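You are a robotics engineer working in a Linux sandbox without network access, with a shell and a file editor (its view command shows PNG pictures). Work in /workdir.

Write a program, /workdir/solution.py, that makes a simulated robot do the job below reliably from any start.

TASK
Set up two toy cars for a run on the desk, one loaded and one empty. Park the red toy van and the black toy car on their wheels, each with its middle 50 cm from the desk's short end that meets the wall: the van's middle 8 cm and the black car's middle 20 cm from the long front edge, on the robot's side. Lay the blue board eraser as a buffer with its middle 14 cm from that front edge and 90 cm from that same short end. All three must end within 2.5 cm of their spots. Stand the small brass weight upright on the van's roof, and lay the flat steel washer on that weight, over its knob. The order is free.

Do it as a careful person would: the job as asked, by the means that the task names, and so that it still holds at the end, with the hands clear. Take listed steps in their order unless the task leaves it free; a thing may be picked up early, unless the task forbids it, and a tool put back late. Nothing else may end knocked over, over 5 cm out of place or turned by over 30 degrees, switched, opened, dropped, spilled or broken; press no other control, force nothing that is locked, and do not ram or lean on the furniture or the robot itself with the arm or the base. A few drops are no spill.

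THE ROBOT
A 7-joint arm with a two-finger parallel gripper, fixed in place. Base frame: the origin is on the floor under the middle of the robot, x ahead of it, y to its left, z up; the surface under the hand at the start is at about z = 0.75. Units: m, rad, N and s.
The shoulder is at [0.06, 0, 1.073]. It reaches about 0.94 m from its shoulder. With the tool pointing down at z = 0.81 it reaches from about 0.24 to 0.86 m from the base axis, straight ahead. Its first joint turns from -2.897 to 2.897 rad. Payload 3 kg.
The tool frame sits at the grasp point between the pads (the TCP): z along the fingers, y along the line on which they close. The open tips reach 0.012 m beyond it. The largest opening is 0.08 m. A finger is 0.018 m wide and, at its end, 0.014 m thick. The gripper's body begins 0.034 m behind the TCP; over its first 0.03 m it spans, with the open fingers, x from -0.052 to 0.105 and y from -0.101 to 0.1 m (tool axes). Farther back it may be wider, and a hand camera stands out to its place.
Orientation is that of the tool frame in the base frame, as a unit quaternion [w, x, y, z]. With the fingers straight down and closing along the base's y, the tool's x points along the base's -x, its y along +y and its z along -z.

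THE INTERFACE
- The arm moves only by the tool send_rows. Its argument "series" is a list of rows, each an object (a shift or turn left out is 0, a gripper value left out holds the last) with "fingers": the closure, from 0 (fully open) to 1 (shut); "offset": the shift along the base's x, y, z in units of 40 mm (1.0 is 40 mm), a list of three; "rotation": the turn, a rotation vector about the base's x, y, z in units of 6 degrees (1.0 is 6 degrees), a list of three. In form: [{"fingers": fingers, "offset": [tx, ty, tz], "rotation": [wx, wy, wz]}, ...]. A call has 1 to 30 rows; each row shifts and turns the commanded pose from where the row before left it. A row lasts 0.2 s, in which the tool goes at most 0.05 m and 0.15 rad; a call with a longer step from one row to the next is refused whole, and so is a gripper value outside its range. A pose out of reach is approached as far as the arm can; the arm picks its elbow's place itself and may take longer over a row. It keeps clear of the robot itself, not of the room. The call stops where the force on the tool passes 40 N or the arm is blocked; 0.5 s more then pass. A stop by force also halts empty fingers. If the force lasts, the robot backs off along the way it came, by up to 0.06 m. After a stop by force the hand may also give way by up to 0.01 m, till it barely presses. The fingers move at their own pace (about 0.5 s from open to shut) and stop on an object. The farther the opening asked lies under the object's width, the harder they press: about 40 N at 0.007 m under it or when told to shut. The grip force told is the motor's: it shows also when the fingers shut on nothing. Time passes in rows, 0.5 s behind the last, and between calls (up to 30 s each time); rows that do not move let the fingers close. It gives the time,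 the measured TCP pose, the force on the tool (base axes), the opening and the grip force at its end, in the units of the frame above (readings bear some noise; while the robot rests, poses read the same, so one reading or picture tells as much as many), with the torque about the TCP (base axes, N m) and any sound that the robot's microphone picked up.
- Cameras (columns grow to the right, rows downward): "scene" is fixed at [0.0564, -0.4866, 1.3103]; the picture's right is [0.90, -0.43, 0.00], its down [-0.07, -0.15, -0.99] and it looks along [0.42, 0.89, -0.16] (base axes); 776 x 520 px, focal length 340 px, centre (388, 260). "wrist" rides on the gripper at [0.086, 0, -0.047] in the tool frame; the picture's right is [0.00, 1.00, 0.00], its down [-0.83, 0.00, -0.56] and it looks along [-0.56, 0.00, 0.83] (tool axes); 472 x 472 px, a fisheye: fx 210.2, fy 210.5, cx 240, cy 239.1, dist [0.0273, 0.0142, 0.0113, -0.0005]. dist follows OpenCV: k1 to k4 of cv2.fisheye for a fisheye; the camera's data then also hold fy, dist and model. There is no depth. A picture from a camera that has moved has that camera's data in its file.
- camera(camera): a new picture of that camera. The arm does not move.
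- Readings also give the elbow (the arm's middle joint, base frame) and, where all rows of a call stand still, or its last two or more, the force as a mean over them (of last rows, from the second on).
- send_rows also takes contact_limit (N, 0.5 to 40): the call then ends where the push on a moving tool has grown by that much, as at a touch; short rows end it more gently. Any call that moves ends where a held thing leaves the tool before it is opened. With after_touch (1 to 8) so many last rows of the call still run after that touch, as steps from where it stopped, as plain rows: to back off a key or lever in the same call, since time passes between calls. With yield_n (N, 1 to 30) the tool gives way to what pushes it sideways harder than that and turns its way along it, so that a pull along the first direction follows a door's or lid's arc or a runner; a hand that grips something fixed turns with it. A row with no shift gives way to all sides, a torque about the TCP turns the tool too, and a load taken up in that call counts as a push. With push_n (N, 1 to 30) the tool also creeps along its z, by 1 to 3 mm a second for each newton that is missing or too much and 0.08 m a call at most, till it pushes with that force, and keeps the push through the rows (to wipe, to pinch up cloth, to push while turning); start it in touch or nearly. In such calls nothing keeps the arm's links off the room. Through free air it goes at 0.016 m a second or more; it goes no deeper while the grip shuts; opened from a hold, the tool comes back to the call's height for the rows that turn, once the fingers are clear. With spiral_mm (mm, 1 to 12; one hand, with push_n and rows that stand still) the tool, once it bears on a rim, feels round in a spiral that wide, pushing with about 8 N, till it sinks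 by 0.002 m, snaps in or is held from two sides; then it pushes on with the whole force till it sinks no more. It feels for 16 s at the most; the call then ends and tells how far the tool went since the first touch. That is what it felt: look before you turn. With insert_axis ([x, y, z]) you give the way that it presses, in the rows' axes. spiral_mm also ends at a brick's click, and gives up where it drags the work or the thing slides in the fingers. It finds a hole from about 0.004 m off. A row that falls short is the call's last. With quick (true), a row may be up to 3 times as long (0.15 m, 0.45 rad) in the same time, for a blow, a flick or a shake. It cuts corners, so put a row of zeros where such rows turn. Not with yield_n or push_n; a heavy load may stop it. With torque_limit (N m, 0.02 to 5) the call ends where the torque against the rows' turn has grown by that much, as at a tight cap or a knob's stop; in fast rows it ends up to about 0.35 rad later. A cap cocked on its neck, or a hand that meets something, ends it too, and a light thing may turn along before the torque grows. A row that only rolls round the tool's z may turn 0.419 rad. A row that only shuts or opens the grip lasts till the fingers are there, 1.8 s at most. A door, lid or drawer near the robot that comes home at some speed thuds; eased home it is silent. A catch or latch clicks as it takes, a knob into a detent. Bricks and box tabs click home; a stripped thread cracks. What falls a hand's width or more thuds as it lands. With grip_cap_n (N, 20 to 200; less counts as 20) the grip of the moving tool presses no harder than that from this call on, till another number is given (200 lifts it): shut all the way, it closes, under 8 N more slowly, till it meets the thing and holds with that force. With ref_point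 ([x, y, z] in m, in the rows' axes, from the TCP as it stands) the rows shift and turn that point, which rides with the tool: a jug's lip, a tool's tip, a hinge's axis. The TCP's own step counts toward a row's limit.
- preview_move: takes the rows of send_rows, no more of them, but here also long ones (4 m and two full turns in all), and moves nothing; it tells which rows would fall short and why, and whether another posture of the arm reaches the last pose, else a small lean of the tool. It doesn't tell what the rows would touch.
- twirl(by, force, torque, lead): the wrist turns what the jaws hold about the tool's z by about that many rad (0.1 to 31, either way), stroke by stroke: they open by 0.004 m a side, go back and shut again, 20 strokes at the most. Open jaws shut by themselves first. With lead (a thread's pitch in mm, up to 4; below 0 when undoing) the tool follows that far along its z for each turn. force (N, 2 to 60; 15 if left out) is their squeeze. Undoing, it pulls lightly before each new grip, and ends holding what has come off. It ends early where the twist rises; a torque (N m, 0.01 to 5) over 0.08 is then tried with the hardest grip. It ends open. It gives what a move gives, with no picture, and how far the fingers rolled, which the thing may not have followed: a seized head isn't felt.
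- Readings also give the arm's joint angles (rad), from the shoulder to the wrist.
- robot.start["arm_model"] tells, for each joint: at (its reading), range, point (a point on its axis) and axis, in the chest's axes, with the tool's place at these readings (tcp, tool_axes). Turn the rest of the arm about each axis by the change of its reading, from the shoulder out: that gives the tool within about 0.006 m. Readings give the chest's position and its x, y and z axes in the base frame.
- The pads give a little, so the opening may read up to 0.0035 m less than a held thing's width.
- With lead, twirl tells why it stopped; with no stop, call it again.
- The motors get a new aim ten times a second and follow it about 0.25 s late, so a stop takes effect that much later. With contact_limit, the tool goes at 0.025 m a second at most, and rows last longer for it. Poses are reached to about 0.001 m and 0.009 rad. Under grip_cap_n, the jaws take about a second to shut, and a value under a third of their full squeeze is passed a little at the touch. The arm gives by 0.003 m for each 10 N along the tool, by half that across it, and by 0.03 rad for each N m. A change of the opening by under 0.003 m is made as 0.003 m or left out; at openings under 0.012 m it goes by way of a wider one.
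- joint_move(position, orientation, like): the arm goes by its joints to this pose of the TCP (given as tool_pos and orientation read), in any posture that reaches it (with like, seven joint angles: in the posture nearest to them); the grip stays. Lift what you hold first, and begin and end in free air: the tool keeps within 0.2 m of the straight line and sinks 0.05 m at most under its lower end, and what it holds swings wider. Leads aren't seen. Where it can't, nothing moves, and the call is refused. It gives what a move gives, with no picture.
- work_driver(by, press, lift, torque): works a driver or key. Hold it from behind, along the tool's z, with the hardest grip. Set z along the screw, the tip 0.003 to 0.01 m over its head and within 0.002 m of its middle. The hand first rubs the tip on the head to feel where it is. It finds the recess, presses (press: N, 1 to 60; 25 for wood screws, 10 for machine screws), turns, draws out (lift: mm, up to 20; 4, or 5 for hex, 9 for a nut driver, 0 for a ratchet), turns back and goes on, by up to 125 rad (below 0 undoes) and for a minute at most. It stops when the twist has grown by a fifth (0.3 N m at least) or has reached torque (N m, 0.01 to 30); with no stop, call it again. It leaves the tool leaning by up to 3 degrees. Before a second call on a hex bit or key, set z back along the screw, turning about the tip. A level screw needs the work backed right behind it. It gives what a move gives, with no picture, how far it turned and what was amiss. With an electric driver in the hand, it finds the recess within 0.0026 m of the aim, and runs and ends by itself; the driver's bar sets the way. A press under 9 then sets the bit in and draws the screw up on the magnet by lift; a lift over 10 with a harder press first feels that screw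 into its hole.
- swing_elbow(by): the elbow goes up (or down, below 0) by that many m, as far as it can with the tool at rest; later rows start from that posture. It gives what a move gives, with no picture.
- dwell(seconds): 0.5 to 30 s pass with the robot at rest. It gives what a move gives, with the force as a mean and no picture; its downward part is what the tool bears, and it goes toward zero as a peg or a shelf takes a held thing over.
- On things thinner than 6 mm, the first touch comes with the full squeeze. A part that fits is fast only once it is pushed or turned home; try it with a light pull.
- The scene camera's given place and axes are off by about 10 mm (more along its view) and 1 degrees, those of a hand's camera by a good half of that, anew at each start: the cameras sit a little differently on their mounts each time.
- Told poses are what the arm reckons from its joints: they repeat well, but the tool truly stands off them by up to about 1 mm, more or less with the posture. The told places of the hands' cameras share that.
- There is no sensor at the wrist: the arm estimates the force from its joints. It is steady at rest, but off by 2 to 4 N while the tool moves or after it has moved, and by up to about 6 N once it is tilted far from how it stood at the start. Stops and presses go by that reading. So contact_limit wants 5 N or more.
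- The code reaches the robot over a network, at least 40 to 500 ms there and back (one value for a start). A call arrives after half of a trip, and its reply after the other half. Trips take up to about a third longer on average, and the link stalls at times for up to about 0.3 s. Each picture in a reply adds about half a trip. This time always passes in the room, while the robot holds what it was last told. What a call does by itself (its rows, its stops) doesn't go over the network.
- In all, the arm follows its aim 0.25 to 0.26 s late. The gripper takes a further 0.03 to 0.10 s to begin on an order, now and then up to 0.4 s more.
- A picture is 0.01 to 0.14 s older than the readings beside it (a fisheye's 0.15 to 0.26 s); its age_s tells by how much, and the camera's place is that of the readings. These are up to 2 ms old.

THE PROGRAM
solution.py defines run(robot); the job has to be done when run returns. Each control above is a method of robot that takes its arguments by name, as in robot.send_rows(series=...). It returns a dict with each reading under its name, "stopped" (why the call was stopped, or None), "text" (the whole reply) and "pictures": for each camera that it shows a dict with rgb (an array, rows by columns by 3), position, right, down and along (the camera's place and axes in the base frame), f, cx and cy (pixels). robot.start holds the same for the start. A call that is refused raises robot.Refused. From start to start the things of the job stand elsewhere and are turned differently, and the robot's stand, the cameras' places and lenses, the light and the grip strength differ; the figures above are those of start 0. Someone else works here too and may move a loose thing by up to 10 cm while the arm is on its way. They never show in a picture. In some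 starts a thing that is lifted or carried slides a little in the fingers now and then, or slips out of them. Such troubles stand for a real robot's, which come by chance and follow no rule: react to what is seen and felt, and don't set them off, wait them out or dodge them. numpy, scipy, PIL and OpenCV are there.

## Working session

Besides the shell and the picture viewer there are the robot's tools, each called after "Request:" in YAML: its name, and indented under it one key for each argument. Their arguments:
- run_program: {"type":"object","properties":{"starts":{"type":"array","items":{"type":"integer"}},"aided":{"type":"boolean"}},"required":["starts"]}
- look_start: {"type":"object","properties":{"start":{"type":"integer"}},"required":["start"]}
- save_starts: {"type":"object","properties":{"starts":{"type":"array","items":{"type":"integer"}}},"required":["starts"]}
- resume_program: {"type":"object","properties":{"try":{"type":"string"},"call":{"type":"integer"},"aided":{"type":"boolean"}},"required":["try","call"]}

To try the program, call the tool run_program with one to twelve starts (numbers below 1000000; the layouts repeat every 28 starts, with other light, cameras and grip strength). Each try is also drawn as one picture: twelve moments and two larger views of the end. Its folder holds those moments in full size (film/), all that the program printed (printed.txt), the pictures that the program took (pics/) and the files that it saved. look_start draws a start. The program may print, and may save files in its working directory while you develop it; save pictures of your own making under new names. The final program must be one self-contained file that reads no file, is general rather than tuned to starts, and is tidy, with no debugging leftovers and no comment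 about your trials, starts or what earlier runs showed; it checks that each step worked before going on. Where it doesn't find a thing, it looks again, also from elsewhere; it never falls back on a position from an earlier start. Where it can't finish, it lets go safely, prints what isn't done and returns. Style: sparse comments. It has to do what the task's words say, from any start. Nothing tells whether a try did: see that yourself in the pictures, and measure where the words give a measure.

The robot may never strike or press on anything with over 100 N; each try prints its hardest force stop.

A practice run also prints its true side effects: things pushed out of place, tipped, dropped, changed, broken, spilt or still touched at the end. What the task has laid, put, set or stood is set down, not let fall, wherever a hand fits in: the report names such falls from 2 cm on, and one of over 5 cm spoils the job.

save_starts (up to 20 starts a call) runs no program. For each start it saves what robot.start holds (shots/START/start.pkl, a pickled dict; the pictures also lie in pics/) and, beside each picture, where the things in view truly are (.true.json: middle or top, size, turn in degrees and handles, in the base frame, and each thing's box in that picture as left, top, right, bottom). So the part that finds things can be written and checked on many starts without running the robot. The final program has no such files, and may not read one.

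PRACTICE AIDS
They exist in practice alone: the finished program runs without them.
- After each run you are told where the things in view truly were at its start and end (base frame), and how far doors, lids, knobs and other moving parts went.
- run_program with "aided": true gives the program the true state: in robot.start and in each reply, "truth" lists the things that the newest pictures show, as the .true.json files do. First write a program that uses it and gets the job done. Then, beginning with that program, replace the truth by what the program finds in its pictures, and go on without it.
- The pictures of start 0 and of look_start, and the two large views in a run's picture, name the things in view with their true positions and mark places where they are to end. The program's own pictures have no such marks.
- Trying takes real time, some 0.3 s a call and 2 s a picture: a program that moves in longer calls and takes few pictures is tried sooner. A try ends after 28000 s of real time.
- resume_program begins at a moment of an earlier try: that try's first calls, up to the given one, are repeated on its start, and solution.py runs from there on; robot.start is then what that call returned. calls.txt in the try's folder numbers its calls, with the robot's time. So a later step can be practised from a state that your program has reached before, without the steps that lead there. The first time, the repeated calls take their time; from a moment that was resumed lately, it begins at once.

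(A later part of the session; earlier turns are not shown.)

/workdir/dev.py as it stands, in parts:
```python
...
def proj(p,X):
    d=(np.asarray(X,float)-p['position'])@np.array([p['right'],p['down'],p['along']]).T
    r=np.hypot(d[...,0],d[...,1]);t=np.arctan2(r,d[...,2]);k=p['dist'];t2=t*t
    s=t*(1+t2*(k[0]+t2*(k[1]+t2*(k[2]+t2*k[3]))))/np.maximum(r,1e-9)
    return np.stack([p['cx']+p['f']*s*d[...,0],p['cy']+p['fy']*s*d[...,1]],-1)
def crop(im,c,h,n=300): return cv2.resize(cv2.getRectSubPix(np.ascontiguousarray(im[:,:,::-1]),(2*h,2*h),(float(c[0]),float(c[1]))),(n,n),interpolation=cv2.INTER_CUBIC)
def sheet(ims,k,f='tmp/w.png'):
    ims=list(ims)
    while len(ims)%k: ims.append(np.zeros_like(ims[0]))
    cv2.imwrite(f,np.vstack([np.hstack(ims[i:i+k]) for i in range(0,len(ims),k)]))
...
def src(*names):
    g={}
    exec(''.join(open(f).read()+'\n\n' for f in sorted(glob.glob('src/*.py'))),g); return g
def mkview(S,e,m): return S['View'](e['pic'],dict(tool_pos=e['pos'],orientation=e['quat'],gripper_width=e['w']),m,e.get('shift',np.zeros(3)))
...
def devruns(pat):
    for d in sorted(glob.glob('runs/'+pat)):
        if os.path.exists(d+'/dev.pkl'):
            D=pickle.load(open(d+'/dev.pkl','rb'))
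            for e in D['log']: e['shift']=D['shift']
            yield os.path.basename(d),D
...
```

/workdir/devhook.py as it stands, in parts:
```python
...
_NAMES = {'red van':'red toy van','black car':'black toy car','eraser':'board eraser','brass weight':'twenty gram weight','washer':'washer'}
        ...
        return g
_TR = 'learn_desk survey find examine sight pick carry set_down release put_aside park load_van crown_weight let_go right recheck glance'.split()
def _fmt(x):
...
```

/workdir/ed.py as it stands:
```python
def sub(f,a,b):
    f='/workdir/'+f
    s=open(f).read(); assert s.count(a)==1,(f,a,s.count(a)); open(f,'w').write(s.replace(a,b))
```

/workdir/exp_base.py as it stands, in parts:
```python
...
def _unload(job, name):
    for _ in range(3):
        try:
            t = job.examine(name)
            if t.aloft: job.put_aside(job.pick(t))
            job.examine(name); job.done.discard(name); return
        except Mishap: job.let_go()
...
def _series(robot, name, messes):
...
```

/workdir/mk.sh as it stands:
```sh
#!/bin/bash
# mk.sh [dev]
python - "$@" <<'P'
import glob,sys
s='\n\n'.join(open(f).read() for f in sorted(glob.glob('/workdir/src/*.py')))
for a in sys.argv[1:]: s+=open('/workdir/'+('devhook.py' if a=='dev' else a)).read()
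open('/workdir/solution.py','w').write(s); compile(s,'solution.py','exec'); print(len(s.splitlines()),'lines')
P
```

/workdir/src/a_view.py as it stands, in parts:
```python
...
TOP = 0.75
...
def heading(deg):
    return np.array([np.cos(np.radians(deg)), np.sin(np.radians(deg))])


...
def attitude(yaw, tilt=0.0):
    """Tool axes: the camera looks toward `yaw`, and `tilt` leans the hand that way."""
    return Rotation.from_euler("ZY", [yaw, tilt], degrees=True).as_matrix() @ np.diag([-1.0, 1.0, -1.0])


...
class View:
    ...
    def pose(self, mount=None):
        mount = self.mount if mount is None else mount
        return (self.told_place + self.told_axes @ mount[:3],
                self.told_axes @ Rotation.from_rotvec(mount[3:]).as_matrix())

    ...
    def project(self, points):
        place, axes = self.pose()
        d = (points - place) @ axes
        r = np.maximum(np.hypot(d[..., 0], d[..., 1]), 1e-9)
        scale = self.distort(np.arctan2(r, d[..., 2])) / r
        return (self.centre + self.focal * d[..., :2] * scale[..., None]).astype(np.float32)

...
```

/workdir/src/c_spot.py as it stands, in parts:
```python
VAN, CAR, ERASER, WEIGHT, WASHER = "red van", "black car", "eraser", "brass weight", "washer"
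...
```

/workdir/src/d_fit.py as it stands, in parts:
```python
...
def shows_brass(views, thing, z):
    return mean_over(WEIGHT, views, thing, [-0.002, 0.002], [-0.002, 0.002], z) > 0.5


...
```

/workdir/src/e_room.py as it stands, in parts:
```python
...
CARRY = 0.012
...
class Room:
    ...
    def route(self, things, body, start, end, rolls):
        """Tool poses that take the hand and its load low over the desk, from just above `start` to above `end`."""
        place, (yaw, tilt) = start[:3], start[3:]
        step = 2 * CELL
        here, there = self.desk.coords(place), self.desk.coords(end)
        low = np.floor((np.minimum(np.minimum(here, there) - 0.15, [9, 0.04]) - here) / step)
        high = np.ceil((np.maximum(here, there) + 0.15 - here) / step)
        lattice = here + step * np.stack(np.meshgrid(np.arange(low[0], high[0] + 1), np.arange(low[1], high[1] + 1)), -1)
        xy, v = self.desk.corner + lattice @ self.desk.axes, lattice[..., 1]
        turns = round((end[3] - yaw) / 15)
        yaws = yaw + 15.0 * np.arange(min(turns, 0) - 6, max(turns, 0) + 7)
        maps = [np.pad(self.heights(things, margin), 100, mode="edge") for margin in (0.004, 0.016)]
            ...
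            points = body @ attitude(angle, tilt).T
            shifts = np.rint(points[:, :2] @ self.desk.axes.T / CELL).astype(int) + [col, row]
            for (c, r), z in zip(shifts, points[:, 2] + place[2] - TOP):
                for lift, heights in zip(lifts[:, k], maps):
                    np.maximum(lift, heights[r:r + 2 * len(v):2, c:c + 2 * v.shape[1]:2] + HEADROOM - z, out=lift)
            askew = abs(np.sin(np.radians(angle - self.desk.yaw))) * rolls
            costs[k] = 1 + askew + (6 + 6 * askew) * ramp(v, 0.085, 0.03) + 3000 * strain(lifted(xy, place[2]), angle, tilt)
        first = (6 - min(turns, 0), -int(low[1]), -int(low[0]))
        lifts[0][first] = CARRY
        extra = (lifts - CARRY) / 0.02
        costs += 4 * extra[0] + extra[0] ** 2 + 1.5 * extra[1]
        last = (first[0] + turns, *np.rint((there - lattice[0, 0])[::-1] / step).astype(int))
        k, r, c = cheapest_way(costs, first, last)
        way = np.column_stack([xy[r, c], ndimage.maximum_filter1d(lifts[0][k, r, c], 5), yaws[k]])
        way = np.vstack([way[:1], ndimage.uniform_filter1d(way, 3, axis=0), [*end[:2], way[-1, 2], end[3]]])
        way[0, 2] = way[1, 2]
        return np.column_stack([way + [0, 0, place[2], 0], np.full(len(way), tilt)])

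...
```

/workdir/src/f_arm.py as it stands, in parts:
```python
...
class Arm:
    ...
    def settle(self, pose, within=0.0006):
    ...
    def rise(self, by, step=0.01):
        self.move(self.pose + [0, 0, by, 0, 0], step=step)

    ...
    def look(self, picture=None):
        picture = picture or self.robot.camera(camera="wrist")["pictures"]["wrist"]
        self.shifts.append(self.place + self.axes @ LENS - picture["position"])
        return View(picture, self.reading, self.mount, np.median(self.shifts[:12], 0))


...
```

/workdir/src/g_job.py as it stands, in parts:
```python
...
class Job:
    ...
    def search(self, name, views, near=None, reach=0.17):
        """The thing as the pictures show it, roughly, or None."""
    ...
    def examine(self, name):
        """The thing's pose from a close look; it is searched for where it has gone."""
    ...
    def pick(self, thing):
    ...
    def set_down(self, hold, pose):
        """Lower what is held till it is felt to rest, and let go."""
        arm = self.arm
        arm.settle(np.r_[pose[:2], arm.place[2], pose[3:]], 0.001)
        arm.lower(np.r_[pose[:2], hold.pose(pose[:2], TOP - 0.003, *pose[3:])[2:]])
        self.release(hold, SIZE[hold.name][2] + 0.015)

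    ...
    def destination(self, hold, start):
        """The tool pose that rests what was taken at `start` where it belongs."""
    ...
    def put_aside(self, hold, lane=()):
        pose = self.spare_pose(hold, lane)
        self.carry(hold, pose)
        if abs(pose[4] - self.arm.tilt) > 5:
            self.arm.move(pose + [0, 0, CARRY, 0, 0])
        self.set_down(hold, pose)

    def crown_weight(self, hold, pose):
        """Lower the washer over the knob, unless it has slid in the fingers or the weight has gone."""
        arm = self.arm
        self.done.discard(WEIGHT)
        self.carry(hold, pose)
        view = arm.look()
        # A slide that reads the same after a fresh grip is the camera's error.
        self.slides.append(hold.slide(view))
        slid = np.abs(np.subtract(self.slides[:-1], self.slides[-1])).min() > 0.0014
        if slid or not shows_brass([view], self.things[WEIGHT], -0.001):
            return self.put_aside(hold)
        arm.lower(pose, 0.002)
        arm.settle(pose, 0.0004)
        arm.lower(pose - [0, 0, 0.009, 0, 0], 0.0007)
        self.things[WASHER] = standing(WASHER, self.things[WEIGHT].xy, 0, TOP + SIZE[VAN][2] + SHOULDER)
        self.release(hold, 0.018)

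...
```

View /workdir/tmp/w.png

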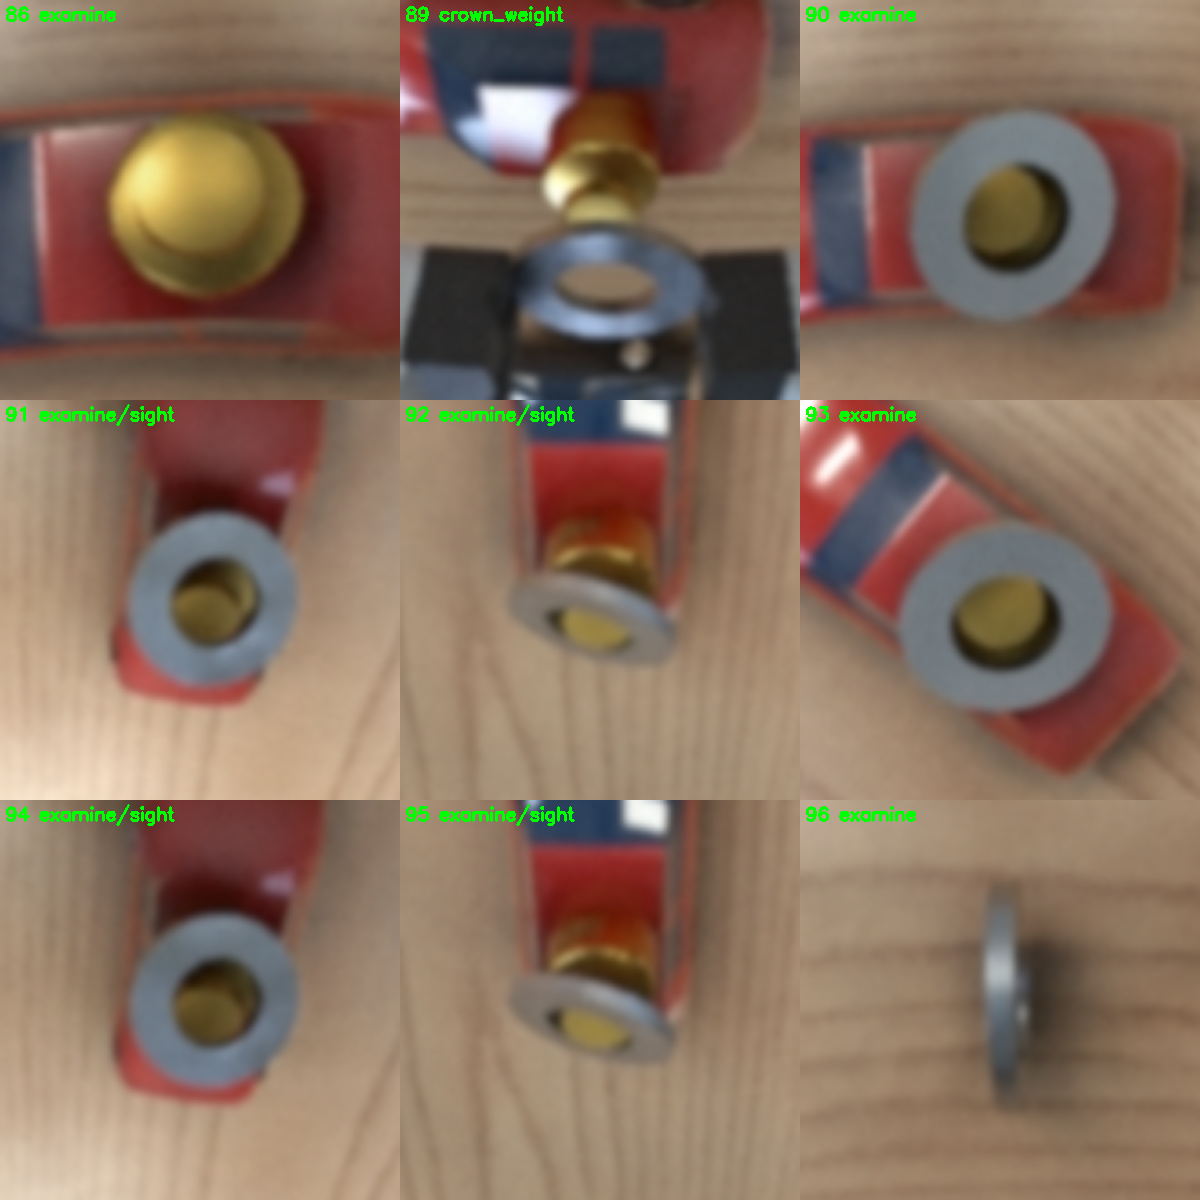

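```bash
cd /workdir && python - <<'P'
from ed import sub
sub('src/g_job.py','''        if slid or not shows_brass([view], self.things[WEIGHT], -0.001):
            return self.put_aside(hold)
        arm.lower(pose, 0.002)
        arm.settle(pose, 0.0004)
        arm.lower(pose - [0, 0, 0.009, 0, 0], 0.0007)
        self.things''','''        if slid or not shows_brass([view], self.things[WEIGHT], -0.001) or not self.thread(pose):
            return self.put_aside(hold)
        self.things''')
sub('src/g_job.py','''    def crown_weight(self''','''    def thread(self, pose):
        """Lower the washer round the knob; where it lands on the knob instead, try a little to each side."""
        arm = self.arm
        for shift in [np.zeros(2)] + [0.0012 * heading(pose[3] + turn) for turn in (0, 180, 90, 270)]:
            aim = pose + np.r_[shift, 0, 0, 0]
            arm.lower(aim, 0.002)
            arm.settle(aim, 0.0004)
            arm.lower(aim - [0, 0, 0.009, 0, 0], 0.0007)
            if arm.place[2] < aim[2] - 0.007:
                return True
            arm.rise(aim[2] - arm.place[2], 0.002)
        return False

    def crown_weight(self''')
sub('src/g_job.py','''        """Lower what is held till it is felt to rest, and let go."""
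        arm = self.arm
        arm.settle(np.r_[pose[:2], arm.place[2], pose[3:]], 0.001)
        arm.lower(np.r_[pose[:2], hold.pose(pose[:2], TOP - 0.003, *pose[3:])[2:]])
''','''        """Lower what is held till it is felt to rest, and let go; a washer pressed on its rim would flip."""
        arm = self.arm
        floor = TOP + (0.001 if hold.name == WASHER else -0.003)
        arm.settle(np.r_[pose[:2], arm.place[2], pose[3:]], 0.001)
        arm.lower(np.r_[pose[:2], hold.pose(pose[:2], floor, *pose[3:])[2:]])
''')
sub('src/e_room.py','''        place, (yaw, tilt) = start[:3], start[3:]
''','''        yaw, tilt = start[3:]
        above = max(0, start[2] + (body @ attitude(yaw, tilt)[2]).min() - TOP)
        place = start[:3] - [0, 0, above]
''')
sub('src/e_room.py','''lifts[0][first] = CARRY
''','''lifts[0][first] = CARRY + above
''')
sub('devhook.py',"crown_weight let_go","crown_weight thread let_go")
P
cat >> exp_base.py <<'E'
def m_miss(job, rng, r, ang):
    arm = job.arm
    _unload(job, WASHER); job.examine(WEIGHT)
    hold = job.pick(job.examine(WASHER)); pose = job.destination(hold, arm.pose)
    pose[:2] += r * heading(pose[3] + ang)
    lo = arm.lower
    def lower(p, step=0.001, force=5):
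        t = lo(p, step, force)
        if step == 0.0007:
            arm.look(); W, G, V = _spy.T['washer'], _spy.T[_NAMES[WEIGHT]], _spy.T[_NAMES[VAN]]
            print('  ## lower', t, 'z%.1f' % ((arm.place[2] - TOP) * 1000), 'aim-off', np.round((arm.place[:2] - pose[:2]) * 1000, 1), 'was-wei', np.round((np.array(W['centre']) - G['centre']) * 1000), 'tilt', W['tilt'], G['tilt'], G['centre'], V['centre'])
        return t
    arm.lower = lower
    try: job.crown_weight(hold, pose)
    finally: del arm.lower
E
cat > exp_1.py <<'E'
def run(robot):
    _series(robot, '013_start5', [(m_miss, 0.0015, 0), (m_miss, 0.0015, 180), (m_miss, 0.0015, 90), (m_miss, 0.0015, 270), (m_miss, 0.0022, 45), (m_miss, 0.0022, 180), (m_miss, 0.0022, 270), (m_miss, 0.003, 0)])
E
./mk.sh exp_base.py exp_1.py dev
```

```text
1450 lines
```

Request:
resume_program:
  try: "013_start5"
  call: 301
  aided: true

```text
start 5: the program ran to its end; ended at 2579 s after 948 calls; force stops 0; side effects: none; picture: runs/023_start5/film.png
truly, at the start (base frame, m): red toy van middle [0.643, 0.223, 0.764], turned 45.0 degrees; oak desk middle [0.752, 0.349, 0.375], turned 45.0 degrees; black toy car middle [0.792, 0.318, 0.762], turned -17.0 degrees; board eraser middle [0.383, 0.423, 0.764], turned 45.0 degrees; twenty gram weight middle [0.523, 0.393, 0.758], turned -150.0 degrees; washer middle [0.647, 0.005, 0.751], turned -27.0 degrees; microphone mute key middle [0.54, 0.476, 0.925], slid to -0.0 (shut 0.0, open 0.002); microphone head middle [0.54, 0.476, 0.87], turned to -0.0 degrees (shut 0.0, open 35.0); desk microphone middle [0.54, 0.476, 0.8], turned 45.0 degrees; kit leaflet middle [0.443, 0.598, 0.751], its own corners [[0.453, 0.508, 0.75], [0.531, 0.578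, 0.751], [0.432, 0.688, 0.75], [0.354, 0.618, 0.75]], 100% lying open; blue toy car middle [0.649, 0.384, 0.762], turned -56.0 degrees; white bottle cap middle [0.654, 0.513, 0.76], turned 45.0 degrees; microphone cord middle [0.617, 0.61, 0.781]; phone home key middle [0.433, 0.716, 0.761], slid to -0.0 (shut 0.0, open 0.002); top right desk drawer middle [0.472, 0.408, 0.614], slid to 0.0 (shut 0.0, open 0.4); paper scrap middle [0.663, 0.592, 0.751], its own corners [[0.644, 0.561, 0.751], [0.698, 0.586, 0.751], [0.681, 0.622, 0.751], [0.627, 0.597, 0.75]], 100% lying open
truly, at the end (base frame, m): red toy van middle [0.249, 0.431, 0.764], turned -46.0 degrees; oak desk middle [0.752, 0.349, 0.375], turned 45.0 degrees; black toy car middle [0.336, 0.516, 0.762], turned -45.0 degrees; board eraser middle [0.572, 0.189, 0.764], turned 44.0 degrees; twenty gram weight middle [0.238, 0.437, 0.781], turned -148.0 degrees; washer middle [0.237, 0.438, 0.785], turned -102.0 degrees; microphone head middle [0.54, 0.476, 0.87], turned to -0.0 degrees (shut 0.0, open 35.0); kit leaflet middle [0.443, 0.598, 0.751], its own corners [[0.453, 0.508, 0.75], [0.531, 0.578, 0.751], [0.432, 0.688, 0.75], [0.354, 0.618, 0.75]], 100% lying open; red van front left wheel middle [0.272, 0.421, 0.756], turned to -3904.6 degrees (shut 0.0, open 360.0); desk microphone middle [0.54, 0.476, 0.8], turned 45.0 degrees; microphone cord middle [0.617, 0.61, 0.781]; pen middle [0.489, 0.746, 0.765], turned 48.0 degrees; white bottle cap middle [0.654, 0.513, 0.76], turned 45.0 degrees; mobile phone middle [0.48, 0.762, 0.755], turned 45.0 degrees; blue toy car middle [0.649, 0.384, 0.762], turned -56.0 degrees; paper scrap middle [0.663, 0.592, 0.751], its own corners [[0.644, 0.561, 0.751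], [0.698, 0.586, 0.751], [0.681, 0.622, 0.751], [0.627, 0.597, 0.75]], 100% lying open
truly, parts that move: microphone mute key slides from 0 (shut) to 2 (open) mm: -0 at the start, -0 to -0 on the way, -0 at the end; microphone head turns from 0 (shut) to 35 (open) degrees: -0 at the start, -0 to -0 on the way, -0 at the end; phone home key slides from 0 (shut) to 2 (open) mm: -0 at the start, -0 to -0 on the way, -0 at the end; top right desk drawer slides from 0 (shut) to 400 (open) mm: 0 at the start, 0 to 0 on the way, 0 at the end; black car rear right wheel turns from 0 (shut) to 360 (open) degrees: -276.1 at the start, -276.1 to -276.1 on the way, -276.1 at the end; black car front right wheel turns from 0 (shut) to 360 (open) degrees: -137.1 at the start, -137.1 to -137.1 on the way, -137.1 at the end; red van front left wheel turns from 0 (shut) to 360 (open) degrees: -3921.3 at the start, -3921.3 to -3841.4 on the way, -3904.6 at the end; top left desk drawer slides from 0 (shut) to 400 (open) mm: 0 at the start, 0 to 0 on the way, 0 at the end
 t2579 calls 948 pics 181 cpu 172
```

```bash
cd /workdir && grep "##\|^[a-zA-Z]\|stop#\|put_aside" runs/023_start5/out.txt | sed 's/era([^)]*) bla([^)]*)//' | cut -c1-200
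```

```text
  ## START red(0.500 0.081 z14 t0)  bra(0.486 0.079 z32 t6) was(0.485 0.078 z35 t7) t809
  #83-90 t863 p21 put_aside washer -> None |  w0.0800 
  ## lower True z51.6 aim-off [-0.3  0.9] was-wei [0. 2. 9.] tilt 0 6 [0.242, 0.434, 0.782] [0.253, 0.427, 0.764]
  ## lower True z51.5 aim-off [0.8 0.8] was-wei [2. 2. 9.] tilt 4 6 [0.242, 0.434, 0.782] [0.253, 0.427, 0.764]
  ## lower False z47.1 aim-off [-0.6 -2.1] was-wei [0. 0. 4.] tilt 3 6 [0.242, 0.434, 0.782] [0.253, 0.427, 0.764]
  ## MESS m_miss [0.0015, 0] red(0.507 0.081 z14 t0)  bra(0.494 0.078 z32 t6) was(0.495 0.077 z35 t7) t948
  ## FIXED red(0.507 0.081 z14 t0)  bra(0.494 0.078 z32 t6) was(0.495 0.077 z35 t7) t982
  #174-181 t1034 p36 put_aside washer -> None |  w0.0798 
  ## lower False z47.1 aim-off [ 0.1 -0.3] was-wei [-1. -1.  4.] tilt 0 6 [0.242, 0.433, 0.782] [0.253, 0.427, 0.764]
  ## MESS m_miss [0.0015, 180] red(0.507 0.081 z14 t0)  bra(0.495 0.077 z32 t6) was(0.494 0.075 z34 t12) t1098
  ## FIXED red(0.507 0.081 z14 t0)  bra(0.495 0.077 z32 t6) was(0.494 0.075 z34 t12) t1132
  #250-257 t1185 p49 put_aside washer -> None |  w0.0800 
  ## lower True z52.0 aim-off [0.1 0.3] was-wei [-2.  2. 10.] tilt 0 6 [0.241, 0.433, 0.781] [0.253, 0.427, 0.764]
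  ## lower True z51.6 aim-off [0.8 0.8] was-wei [-1.  2. 10.] tilt 0 6 [0.24, 0.433, 0.781] [0.252, 0.428, 0.764]
  ## lower True z51.5 aim-off [-0.9 -0.4] was-wei [-2.  0. 10.] tilt 2 6 [0.24, 0.434, 0.781] [0.252, 0.428, 0.764]
  ## lower True z51.4 aim-off [-0.9  1.5] was-wei [-2.  2. 10.] tilt 2 6 [0.24, 0.434, 0.781] [0.252, 0.428, 0.764]
  ## lower False z47.4 aim-off [ 0.9 -1. ] was-wei [ 0. -1.  6.] tilt 2 6 [0.24, 0.434, 0.781] [0.252, 0.428, 0.764]
  ## MESS m_miss [0.0015, 90] red(0.505 0.081 z14 t0)  bra(0.493 0.077 z31 t6) was(0.493 0.075 z34 t7) t1276
  ## FIXED red(0.505 0.081 z14 t0)  bra(0.493 0.077 z31 t6) was(0.493 0.075 z34 t7) t1309
  #343-350 t1362 p66 put_aside washer -> None |  w0.0798 
  ## lower True z51.1 aim-off [ 0.4 -0.4] was-wei [ 1. -1.  9.] tilt 0 6 [0.238, 0.434, 0.781] [0.251, 0.429, 0.764]
  ## lower True z51.2 aim-off [0.6 0.7] was-wei [2. 0. 9.] tilt 0 6 [0.238, 0.434, 0.781] [0.251, 0.43, 0.764]
  ## lower False z47.2 aim-off [-0.6 -1. ] was-wei [ 0. -1.  5.] tilt 1 6 [0.239, 0.433, 0.781] [0.251, 0.429, 0.764]
  ## MESS m_miss [0.0015, 270] red(0.504 0.081 z14 t0)  bra(0.493 0.075 z31 t6) was(0.493 0.074 z34 t8) t1431
  #410-417 t1502 p80 put_aside washer -> None |  w0.0800 
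  ## FIXED red(0.504 0.081 z14 t0)  bra(0.493 0.081 z32 t6) was(0.493 0.081 z35 t5) t1680
  #520-527 t1735 p99 put_aside washer -> None |  w0.0796 
  ## lower True z52.2 aim-off [ 0.1 -0.3] was-wei [0. 4. 9.] tilt 0 5 [0.243, 0.436, 0.782] [0.251, 0.429, 0.764]
  ## lower True z52.2 aim-off [1.1 1.4] was-wei [2. 5. 9.] tilt 1 6 [0.242, 0.436, 0.782] [0.251, 0.429, 0.764]
  ## lower True z52.2 aim-off [-0.8 -0.2] was-wei [1. 4. 9.] tilt 1 6 [0.241, 0.436, 0.782] [0.251, 0.429, 0.764]
  ## lower True z51.9 aim-off [-0.4  1.1] was-wei [1. 4. 9.] tilt 2 6 [0.241, 0.437, 0.782] [0.251, 0.429, 0.764]
  ## lower True z50.7 aim-off [ 1.2 -0.8] was-wei [3. 3. 8.] tilt 11 6 [0.241, 0.436, 0.782] [0.251, 0.429, 0.764]
      stop#581 stopped in row 6: the held thing left the tool; the commanded pose is now the measured one [0.2649, 0.4597, 0.8065] [-0.2, 2.0, 0.9] 0.0
  #579-581 put_aside washer RAISED Mishap('it slipped from the fingers')
  ## mess failed it slipped from the fingers
  ## MESS m_miss [0.0022, 45] red(0.504 0.081 z14 t0)  bra(0.492 0.079 z32 t6) was(0.491 0.082 z57 t11) t1829
  ## FIXED red(0.504 0.081 z14 t0)  bra(0.492 0.079 z32 t6) was(0.491 0.080 z35 t174) t1975
  #671-678 t2030 p128 put_aside washer -> None |  w0.0800 
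  ## lower False z47.0 aim-off [ 0.1 -0. ] was-wei [-2. -1.  4.] tilt 180 6 [0.24, 0.437, 0.782] [0.25, 0.43, 0.764]
  ## MESS m_miss [0.0022, 180] red(0.502 0.081 z14 t0)  bra(0.490 0.079 z32 t6) was(0.490 0.077 z35 t171) t2089
  ## FIXED red(0.502 0.081 z14 t0)  bra(0.490 0.079 z32 t6) was(0.490 0.077 z35 t171) t2122
  #743-750 t2179 p141 put_aside washer -> None |  w0.0800 
  ## lower True z51.4 aim-off [ 0.7 -0. ] was-wei [2. 0. 9.] tilt 179 6 [0.239, 0.437, 0.782] [0.25, 0.43, 0.764]
  ## lower True z51.6 aim-off [1.3 0.9] was-wei [1. 1. 9.] tilt 179 6 [0.24, 0.437, 0.782] [0.25, 0.43, 0.764]
  ## lower False z46.5 aim-off [-0.8 -0.5] was-wei [-1. -1.  3.] tilt 179 6 [0.24, 0.437, 0.782] [0.25, 0.43, 0.764]
  ## MESS m_miss [0.0022, 270] red(0.502 0.081 z14 t0)  bra(0.490 0.079 z32 t6) was(0.490 0.077 z35 t173) t2248
  ## FIXED red(0.502 0.081 z14 t0)  bra(0.490 0.079 z32 t6) was(0.490 0.077 z35 t173) t2282
  #820-827 t2336 p156 put_aside washer -> None |  w0.0800 
  ## lower True z51.7 aim-off [0.1 0.4] was-wei [2. 3. 9.] tilt 170 6 [0.239, 0.437, 0.782] [0.25, 0.43, 0.764]
  ## lower True z51.2 aim-off [1.5 0.8] was-wei [3. 3. 8.] tilt 169 6 [0.239, 0.437, 0.782] [0.25, 0.431, 0.764]
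  ## lower True z50.4 aim-off [-0.8 -0.7] was-wei [2. 2. 7.] tilt 166 6 [0.238, 0.437, 0.782] [0.249, 0.431, 0.764]
  ## lower True z51.1 aim-off [-0.7  1. ] was-wei [2. 3. 8.] tilt 166 6 [0.238, 0.437, 0.782] [0.249, 0.431, 0.764]
  ## lower True z51.2 aim-off [ 1.3 -0.4] was-wei [4. 2. 9.] tilt 166 6 [0.238, 0.437, 0.781] [0.249, 0.431, 0.764]
  #873-880 t2429 p165 put_aside washer -> None |  w0.0800 
  ## MESS m_miss [0.003, 0] red(0.501 0.081 z14 t0)  bra(0.489 0.077 z32 t6) was(0.411 0.151 z4 t169) t2437
  ## FIXED red(0.501 0.081 z14 t0)  bra(0.489 0.077 z31 t6) was(0.488 0.077 z35 t174) t2579
```

```bash
cd /workdir && cat > tmp/bias.py <<'E'
import re,glob,numpy as np
np.set_printoptions(suppress=True,precision=2)
A=[]
for f in sorted(glob.glob('runs/01[3-9]*/out.txt')+glob.glob('runs/02[0-3]*/out.txt')):
    we=None; R=[]
    for l in open(f):
        m=re.search(r'sight brass weight -> brass weight\(\S+ \S+ 0.78.*err \[(.*?)\]',l)
        if m: we=np.array(m.group(1).split(),float)
        m=re.search(r'slide (\S+) mid \[(.*?)\] \[(.*?)\]',l)
        if m and we is not None and abs(we[2])<3:
            mid,tr=(np.array(m.group(k).split(),float) for k in (2,3))
            h=np.array([.707,.707]); s=np.array([-.707,.707])
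            if abs(tr[0]-mid[0])<2: R.append([we[:2]@h, tr[0]-mid[0], we[:2]@h-(tr[0]-mid[0]), we[:2]@s, tr[1], we[:2]@s+tr[1]+0.4-0.7, float(m.group(1))])
    if R: print(f[5:17],len(R),np.mean(R,0)); A.append(np.mean(R,0))
print(np.mean(A,0),np.std(A,0))
E
python tmp/bias.py
```

```text
014_start12/ 1 [-0.14 -0.1  -0.04  1.13 -0.6   0.23  0.  ]
014_start13/ 1 [-0.42 -0.5   0.08  0.71 -0.2   0.21 -0.5 ]
014_start14/ 1 [-0.42 -0.6   0.18  0.28  0.3   0.28 -1.  ]
014_start15/ 1 [ 0.28  0.4  -0.12  0.14  0.1  -0.06 -0.1 ]
014_start8/o 1 [ 0.42  0.5  -0.08  0.28 -0.2  -0.22 -0.4 ]
014_start9/o 1 [-0.14 -0.7   0.56 -0.14  0.   -0.44 -0.1 ]
015_start18/ 2 [ 0.32  0.05  0.27  0.39 -0.35 -0.26  0.95]
015_start20/ 1 [ 0.21 -0.2   0.41  0.92  0.    0.62  0.6 ]
015_start21/ 1 [ 0.28 -0.5   0.78  1.56 -0.5   0.76  0.8 ]
015_start23/ 1 [ 0.07  0.7  -0.63  0.49 -0.2  -0.01  0.2 ]
015_start26/ 1 [-0.49  0.2  -0.69  0.64  0.1   0.44  0.2 ]
015_start27/ 1 [-0.14 -0.9   0.76  0.28 -1.   -1.02 -0.4 ]
017_start11/ 1 [ 1.13  1.4  -0.27  0.85 -0.3   0.25  0.2 ]
017_start17/ 1 [ 0.35 -0.2   0.55  0.07 -0.2  -0.43 -1.1 ]
017_start23/ 1 [-0.    0.5  -0.5   0.85  0.3   0.85 -0.8 ]
018_start17/ 5 [ 0.13 -0.2   0.33  0.44  0.26  0.4  -0.62]
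019_start17/ 3 [-0.09 -0.1   0.01  0.42 -0.27 -0.14 -0.67]
020_start5/o 4 [-0.34 -0.02 -0.31  1.08 -0.12  0.65 -0.07]
022_start5/o 3 [ 0.05 -0.17  0.21  0.9  -0.13  0.46 -0.63]
023_start5/o 11 [-0.13 -0.36  0.24  0.89 -0.05  0.53 -0.69]
[ 0.05 -0.04  0.09  0.61 -0.15  0.16 -0.21] [0.37 0.53 0.42 0.41 0.31 0.46 0.56]
```

```bash
cd /workdir && cat >> exp_base.py <<'E'
def m_hang(job, rng, r, ang):
    arm = job.arm
    _unload(job, WASHER); job.examine(WEIGHT)
    hold = job.pick(job.examine(WASHER)); pose = job.destination(hold, arm.pose)
    pose[:2] += r * heading(pose[3] + ang)
    def thread(p):
        arm.lower(p, 0.002); arm.settle(p, 0.0004); arm.lower(p - [0, 0, 0.009, 0, 0], 0.0007); return True
    job.thread = thread
    try: job.crown_weight(hold, pose)
    finally: del job.thread
E
cat > exp_1.py <<'E'
def run(robot):
    _series(robot, '017_start17', [(m_hang, 0.002, 45), (m_hang, 0.002, 100), (m_hang, 0.002, 0), (m_hang, 0.0022, 270), (m_drop, WEIGHT, 0.010), (m_drop, WEIGHT, 0.016), (m_lie,)])
E
./mk.sh exp_base.py exp_1.py dev
```

```text
1460 lines
```

Request:
resume_program:
  try: "017_start17"
  call: 208
  aided: true

```text
start 17: the program ran to its end; ended at 2868 s after 1258 calls; force stops 0; side effects: none; picture: runs/024_start17/film.png
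truly, at the start (base frame, m): red toy van middle [0.593, 0.251, 0.764], turned 45.0 degrees; oak desk middle [0.717, 0.384, 0.375], turned 45.0 degrees; black toy car middle [0.757, 0.354, 0.762], turned -17.0 degrees; board eraser middle [0.35, 0.289, 0.764], turned 45.0 degrees; twenty gram weight middle [0.45, 0.298, 0.758], turned -34.0 degrees; washer middle [0.598, 0.045, 0.751], turned -23.0 degrees; microphone mute key middle [0.504, 0.511, 0.925], slid to -0.0 (shut 0.0, open 0.002); portable drive middle [0.671, 0.335, 0.761], turned 124.0 degrees; microphone head middle [0.504, 0.511, 0.87], turned to -0.0 degrees (shut 0.0, open 35.0); blue toy car middle [0.614, 0.42, 0.762], turned -56.0 degrees
truly, at the end (base frame, m): red toy van middle [0.219, 0.461, 0.764], turned -44.0 degrees; oak desk middle [0.717, 0.384, 0.375], turned 45.0 degrees; black toy car middle [0.299, 0.55, 0.762], turned -45.0 degrees; board eraser middle [0.539, 0.225, 0.764], turned 45.0 degrees; twenty gram weight middle [0.21, 0.469, 0.782], turned 74.0 degrees; washer middle [0.21, 0.469, 0.785], turned -93.0 degrees; microphone head middle [0.501, 0.521, 0.87], turned to 0.0 degrees (shut 0.0, open 35.0); kit leaflet middle [0.407, 0.634, 0.751], its own corners [[0.418, 0.543, 0.75], [0.496, 0.614, 0.751], [0.397, 0.724, 0.75], [0.319, 0.653, 0.75]], 100% lying open; desk microphone middle [0.501, 0.521, 0.8], turned 50.0 degrees; microphone cord middle [0.58, 0.647, 0.781]; pen middle [0.453, 0.781, 0.765], turned 48.0 degrees; white bottle cap middle [0.619, 0.548, 0.76], turned 45.0 degrees; blue toy car middle [0.614, 0.42, 0.762], turned -56.0 degrees; mobile phone middle [0.444, 0.798, 0.755], turned 45.0 degrees; paper scrap middle [0.627, 0.627, 0.751], its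 own corners [[0.609, 0.596, 0.751], [0.663, 0.622, 0.751], [0.646, 0.658, 0.751], [0.592, 0.633, 0.75]], 100% lying open; top right desk drawer middle [0.437, 0.444, 0.614], slid to 0.0 (shut 0.0, open 0.4)
truly, parts that move: microphone mute key slides from 0 (shut) to 2 (open) mm: -0 at the start, -0 to -0 on the way, -0 at the end; microphone head turns from 0 (shut) to 35 (open) degrees: -0 at the start, -0 to -0 on the way, 0 at the end; top left desk drawer slides from 0 (shut) to 400 (open) mm: 0 at the start, 0 to 0 on the way, 0 at the end; monitor screen turns from 0 (shut) to 15 (open) degrees: -0 at the start, -0 to -0 on the way, -0 at the end; top right desk drawer slides from 0 (shut) to 400 (open) mm: 0 at the start, 0 to 0 on the way, 0 at the end; middle right desk drawer slides from 0 (shut) to 400 (open) mm: 0 at the start, 0 to 0 on the way, 0 at the end; red van front left wheel turns from 0 (shut) to 360 (open) degrees: 10.4 at the start, 8.4 to 122.4 on the way, 82.2 at the end; black car rear right wheel turns from 0 (shut) to 360 (open) degrees: -4.1 at the start, -4.1 to -4.1 on the way, -4.1 at the end
washer: it slipped from the fingers / washer: it slipped from the fingers / washer: it slipped from the fingers / brass weight: it slipped from the fingers / washer: it slipped from the fingers t2868 calls 1258 pics 245 cpu 297
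```

```bash
cd /workdir && grep "##\|^[a-zA-Z]\|stop#\|put_aside" runs/024_start17/out.txt | sed 's/era([^)]*) bla([^)]*)//' | cut -c1-200
```

```text
  ## START red(0.500 0.080 z14 t0)  bra(0.489 0.079 z32 t6) was(0.488 0.079 z35 t5) t579
  #73-80 t629 p21 put_aside washer -> None |  w0.0800 
  ## MESS m_hang [0.002, 45] red(0.500 0.081 z14 t0)  bra(0.488 0.078 z32 t6) was(0.485 0.080 z38 t33) t678
  #134-141 t749 p32 put_aside washer -> None |  w0.0798 
  ## FIXED red(0.500 0.080 z14 t0)  bra(0.488 0.078 z32 t6) was(0.488 0.078 z35 t9) t871
  #225-232 t920 p50 put_aside washer -> None |  w0.0798 
  ## MESS m_hang [0.002, 100] red(0.510 0.081 z14 t0)  bra(0.499 0.078 z32 t6) was(0.426 0.050 z1 t180) t969
      stop#306 stopped in row 23: the held thing left the tool; the commanded pose is now the measured on [0.2329, 0.4866, 0.8073] [-0.2, 3.9, 0.3] 0.006
washer: it slipped from the fingers
  ## FIXED red(0.510 0.081 z14 t0)  bra(0.499 0.078 z32 t6) was(0.498 0.077 z35 t173) t1203
  #396-403 t1252 p87 put_aside washer -> None |  w0.0800 
  ## MESS m_hang [0.002, 0] red(0.509 0.080 z14 t0)  bra(0.497 0.078 z32 t6) was(0.496 0.079 z38 t149) t1301
      stop#459 stopped in row 14: the held thing left the tool; the commanded pose is now the measured on [0.2108, 0.5368, 0.7783] [1.7, 1.4, 3.2] 0.0087
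  #457-459 put_aside washer RAISED Mishap('it slipped from the fingers')
washer: it slipped from the fingers
      stop#486 stopped in row 12: the held thing left the tool; the commanded pose is now the measured on [0.2275, 0.4863, 0.8097] [1.3, 3.5, 1.8] 0.0
washer: it slipped from the fingers
  ## FIXED red(0.510 0.081 z14 t0)  bra(0.498 0.077 z32 t6) was(0.497 0.077 z35 t174) t1553
  #576-583 t1602 p122 put_aside washer -> None |  w0.0798 
      stop#603 stopped in row 14: the held thing left the tool; the commanded pose is now the measured on [0.2362, 0.5105, 0.7818] [1.8, 4.8, 1.2] 0.0062
  ## mess failed it slipped from the fingers
  ## MESS m_hang [0.0022, 270] red(0.510 0.081 z14 t0)  bra(0.498 0.077 z32 t6) was(0.473 0.127 z1 t180) t1647
  ## FIXED red(0.509 0.081 z14 t0)  bra(0.497 0.077 z32 t6) was(0.496 0.078 z35 t175) t1768
  #692-700 t1820 p144 put_aside washer -> None |  w0.0799 
  #712-719 t1851 p146 put_aside brass weight -> None |  w0.0800 
  ## MESS m_drop ['brass weight', 0.01] red(0.509 0.081 z14 t0)  bra(0.497 0.077 z32 t6) was(0.410 0.150 z3 t174) t1885
  #762-771 t1934 p155 put_aside brass weight -> None |  w0.0796 
      stop#790 stopped in row 16: the held thing left the tool; the commanded pose is now the measured on [0.2357, 0.4886, 0.7921] [1.7, 4.1, -0.2] 0.0
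brass weight: it slipped from the fingers
      stop#835 stopped in row 22: the held thing left the tool; the commanded pose is now the measured on [0.2114, 0.4683, 0.81] [1.4, 3.7, 2.3] 0.0057
washer: it slipped from the fingers
  ## FIXED red(0.507 0.080 z14 t0)  bra(0.495 0.078 z32 t6) was(0.495 0.078 z35 t173) t2226
  #936-943 t2274 p190 put_aside washer -> None |  w0.0798 
  #955-962 t2305 p192 put_aside brass weight -> None |  w0.0800 
      stop#976 stopped in row 4: the held thing left the tool; the commanded pose is now the measured one [0.244, 0.5086, 0.782] [2.8, 2.5, 2.0] 0.0
  ## mess failed it slipped from the fingers
  ## MESS m_drop ['brass weight', 0.016] red(0.507 0.080 z14 t0)  bra(0.495 0.078 z32 t6) was(0.400 0.160 z2 t175) t2332
  ## FIXED red(0.508 0.080 z14 t0)  bra(0.495 0.081 z32 t5) was(0.495 0.079 z35 t175) t2508
  #1089-1096 t2556 p217 put_aside washer -> None |  w0.0796 
  #1108-1115 t2588 p219 put_aside brass weight -> None |  w0.0796 
      stop#1135 stopped in row 17: the arm was blocked (hand on something outside); the commanded pose is  [0.4378, 0.3606, 0.7649] [2.2, -1.8, 1.4] 0.0147
  ## MESS m_lie [] red(0.507 0.080 z14 t0)  bra(0.734 0.158 z8 t91) was(0.400 0.160 z1 t180) t2638
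  #1164-1173 t2692 p227 put_aside brass weight -> None |  w0.0798 
  ## FIXED red(0.507 0.080 z14 t0)  bra(0.495 0.079 z32 t6) was(0.495 0.079 z35 t174) t2868
```

```bash
cd /workdir && grep -n "sight washer.*0.7512" runs/024_start17/out.txt | cut -c1-170 | head -30; cat > tmp/v1.py <<'E'
import sys; sys.path.insert(0,'.')
from dev import *
S=src()
ims=[]
for r,D in devruns('02[34]*'):
    L=D['log']; desk=S['Desk'](*D['desk']); n=0
    for i,e in enumerate(L):
        W=e['all'].get('washer')
        if W and e['tag'].endswith('examine') and W['centre'][2]<0.76 and 2<W['tilt']<178 and np.linalg.norm(e['pic']['position'][:2]-W['centre'][:2])<0.03 and n<3:
            v=mkview(S,e,D['mount']); c=v.project(np.array(W['centre'])); n+=1
            im=crop(np.clip(v.rgb,0,255).astype(np.uint8),c,70,400); cv2.putText(im,'%s %d t%d'%(r[:3],i,W['tilt']),(5,20),0,0.6,(0,255,0),2); ims.append(im)
sheet(ims,3)
E
python tmp/v1.py
```

```text
17:  #83-83 t632 p22 sight washer -> washer(0.2006 0.5932 0.7512 y0 l0 s0.53)[err [-0.4  0.2  0.2] y0 tl0] |  w0.0800 
19:  #89-89 t640 p24 sight washer -> washer(0.2008 0.5930 0.7512 y0 l0 s0.52)[err [-0.2 -0.   0.2] y0 tl0] |  w0.0800 
35:  #144-144 t752 p33 sight washer -> washer(0.2205 0.5430 0.7512 y0 l0 s0.52)[err [-0.5  1.   0.2] y0 tl0] |  w0.0798 
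37:  #155-155 t765 p36 sight washer -> washer(0.2203 0.5428 0.7512 y0 l0 s0.52)[err [-0.7  0.8  0.2] y0 tl0] |  w0.0798 
56:  #235-235 t923 p51 sight washer -> washer(0.2009 0.5939 0.7512 y0 l0 s0.53)[err [-0.1  0.9  0.2] y0 tl0] |  w0.0798 
58:  #241-241 t931 p53 sight washer -> washer(0.2014 0.5934 0.7512 y0 l0 s0.53)[err [0.4 0.4 0.2] y0 tl0] |  w0.0798 
71:  #282-282 t1005 p61 sight washer -> washer(0.1412 0.4979 0.7512 y0 l0 s0.52)[err [0.2 0.9 0.2] y0 tl180] |  w0.0798 
74:  #296-296 t1021 p65 sight washer -> washer(0.1413 0.4978 0.7512 y0 l0 s0.51)[err [0.3 0.8 0.2] y0 tl180] |  w0.0798 
82:  #313-317 t1064 p68 sight washer -> washer(0.2285 0.4926 0.7512 y0 l0 s0.51)[err [-0.5  0.6  0.2] y0 tl180] |  w0.0800 
84:  #328-332 t1092 p73 sight washer -> washer(0.2284 0.4924 0.7512 y0 l0 s0.50)[err [-0.6  0.4  0.2] y0 tl180] |  w0.0800 
103:  #406-406 t1255 p88 sight washer -> washer(0.2009 0.5800 0.7512 y0 l0 s0.51)[err [-0.1  1.  -1.8] y0 tl173] |  w0.0800 
105:  #412-412 t1262 p90 sight washer -> washer(0.2008 0.5799 0.7512 y0 l0 s0.51)[err [-0.2  0.9 -1.8] y0 tl173] |  w0.0800 
123:  #466-466 t1372 p99 sight washer -> washer(0.2122 0.5274 0.7512 y0 l0 s0.50)[err [-0.8  0.4  0.2] y0 tl180] |  w0.0800 
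125:  #477-477 t1386 p102 sight washer -> washer(0.2126 0.5278 0.7512 y0 l0 s0.52)[err [-0.4  0.8  0.2] y0 tl180] |  w0.0800 
132:  #491-495 t1417 p105 sight washer -> washer(0.2304 0.4915 0.7512 y0 l0 s0.52)[err [ 17.4 -36.5 -11.8] y0 tl180] |  w0.0800 
134:  #506-506 t1438 p108 sight washer -> washer(0.2302 0.4915 0.7512 y0 l0 s0.48)[err [ 17.2 -36.5 -11.8] y0 tl180] |  w0.0800 
153:  #586-586 t1605 p123 sight washer -> washer(0.2007 0.5935 0.7512 y0 l0 s0.53)[err [-0.3  0.5 -0.8] y-0 tl175] |  w0.0798 
155:  #592-592 t1613 p125 sight washer -> washer(0.2010 0.5932 0.7512 y0 l0 s0.52)[err [-0.   0.2 -0.8] y-0 tl175] |  w0.0798 
164:  #615-615 t1653 p127 sight washer -> washer(0.2288 0.5183 0.7512 y0 l0 s0.55)[err [-0.2  0.3  0.2] y-0 tl180] |  w0.0800 
166:  #626-626 t1666 p130 sight washer -> washer(0.2289 0.5182 0.7512 y0 l0 s0.54)[err [-0.1  0.2  0.2] y-0 tl180] |  w0.0800 
185:  #703-703 t1823 p145 sight washer -> washer(0.1998 0.5793 0.7512 y0 l0 s0.51)[err [-0.2  0.3 -1.8] y-0 tl174] |  w0.0799 
224:  #826-826 t2018 p167 sight washer -> washer(0.1998 0.5790 0.7512 y0 l0 s0.52)[err [-0.2  0.  -1.8] y-0 tl174] |  w0.0796 
233:  #844-851 t2068 p171 sight washer -> washer(0.2438 0.4755 0.7512 y0 l0 s0.51)[err [-0.2  0.5  0.2] y0 tl180] |  w0.0800 
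235:  #860-867 t2103 p176 sight washer -> washer(0.2436 0.4756 0.7512 y0 l0 s0.52)[err [-0.4  0.6  0.2] y0 tl180] |  w0.0800 
254:  #946-946 t2277 p191 sight washer -> washer(0.2009 0.5933 0.7512 y0 l0 s0.52)[err [-0.1  0.3 -0.8] y0 tl175] |  w0.0798 
278:  #1020-1020 t2387 p203 sight washer -> washer(0.2011 0.5933 0.7512 y0 l0 s0.52)[err [ 0.1  0.3 -0.8] y0 tl175] |  w0.0800 
297:  #1099-1099 t2559 p218 sight washer -> washer(0.2009 0.5935 0.7512 y0 l0 s0.52)[err [-0.1  0.5  0.2] y0 tl180] |  w0.0796 
329:  #1210-1210 t2756 p234 sight washer -> washer(0.2006 0.5930 0.7512 y0 l0 s0.52)[err [-0.4  0.   0.2] y0 tl180] |  w0.0800 
```

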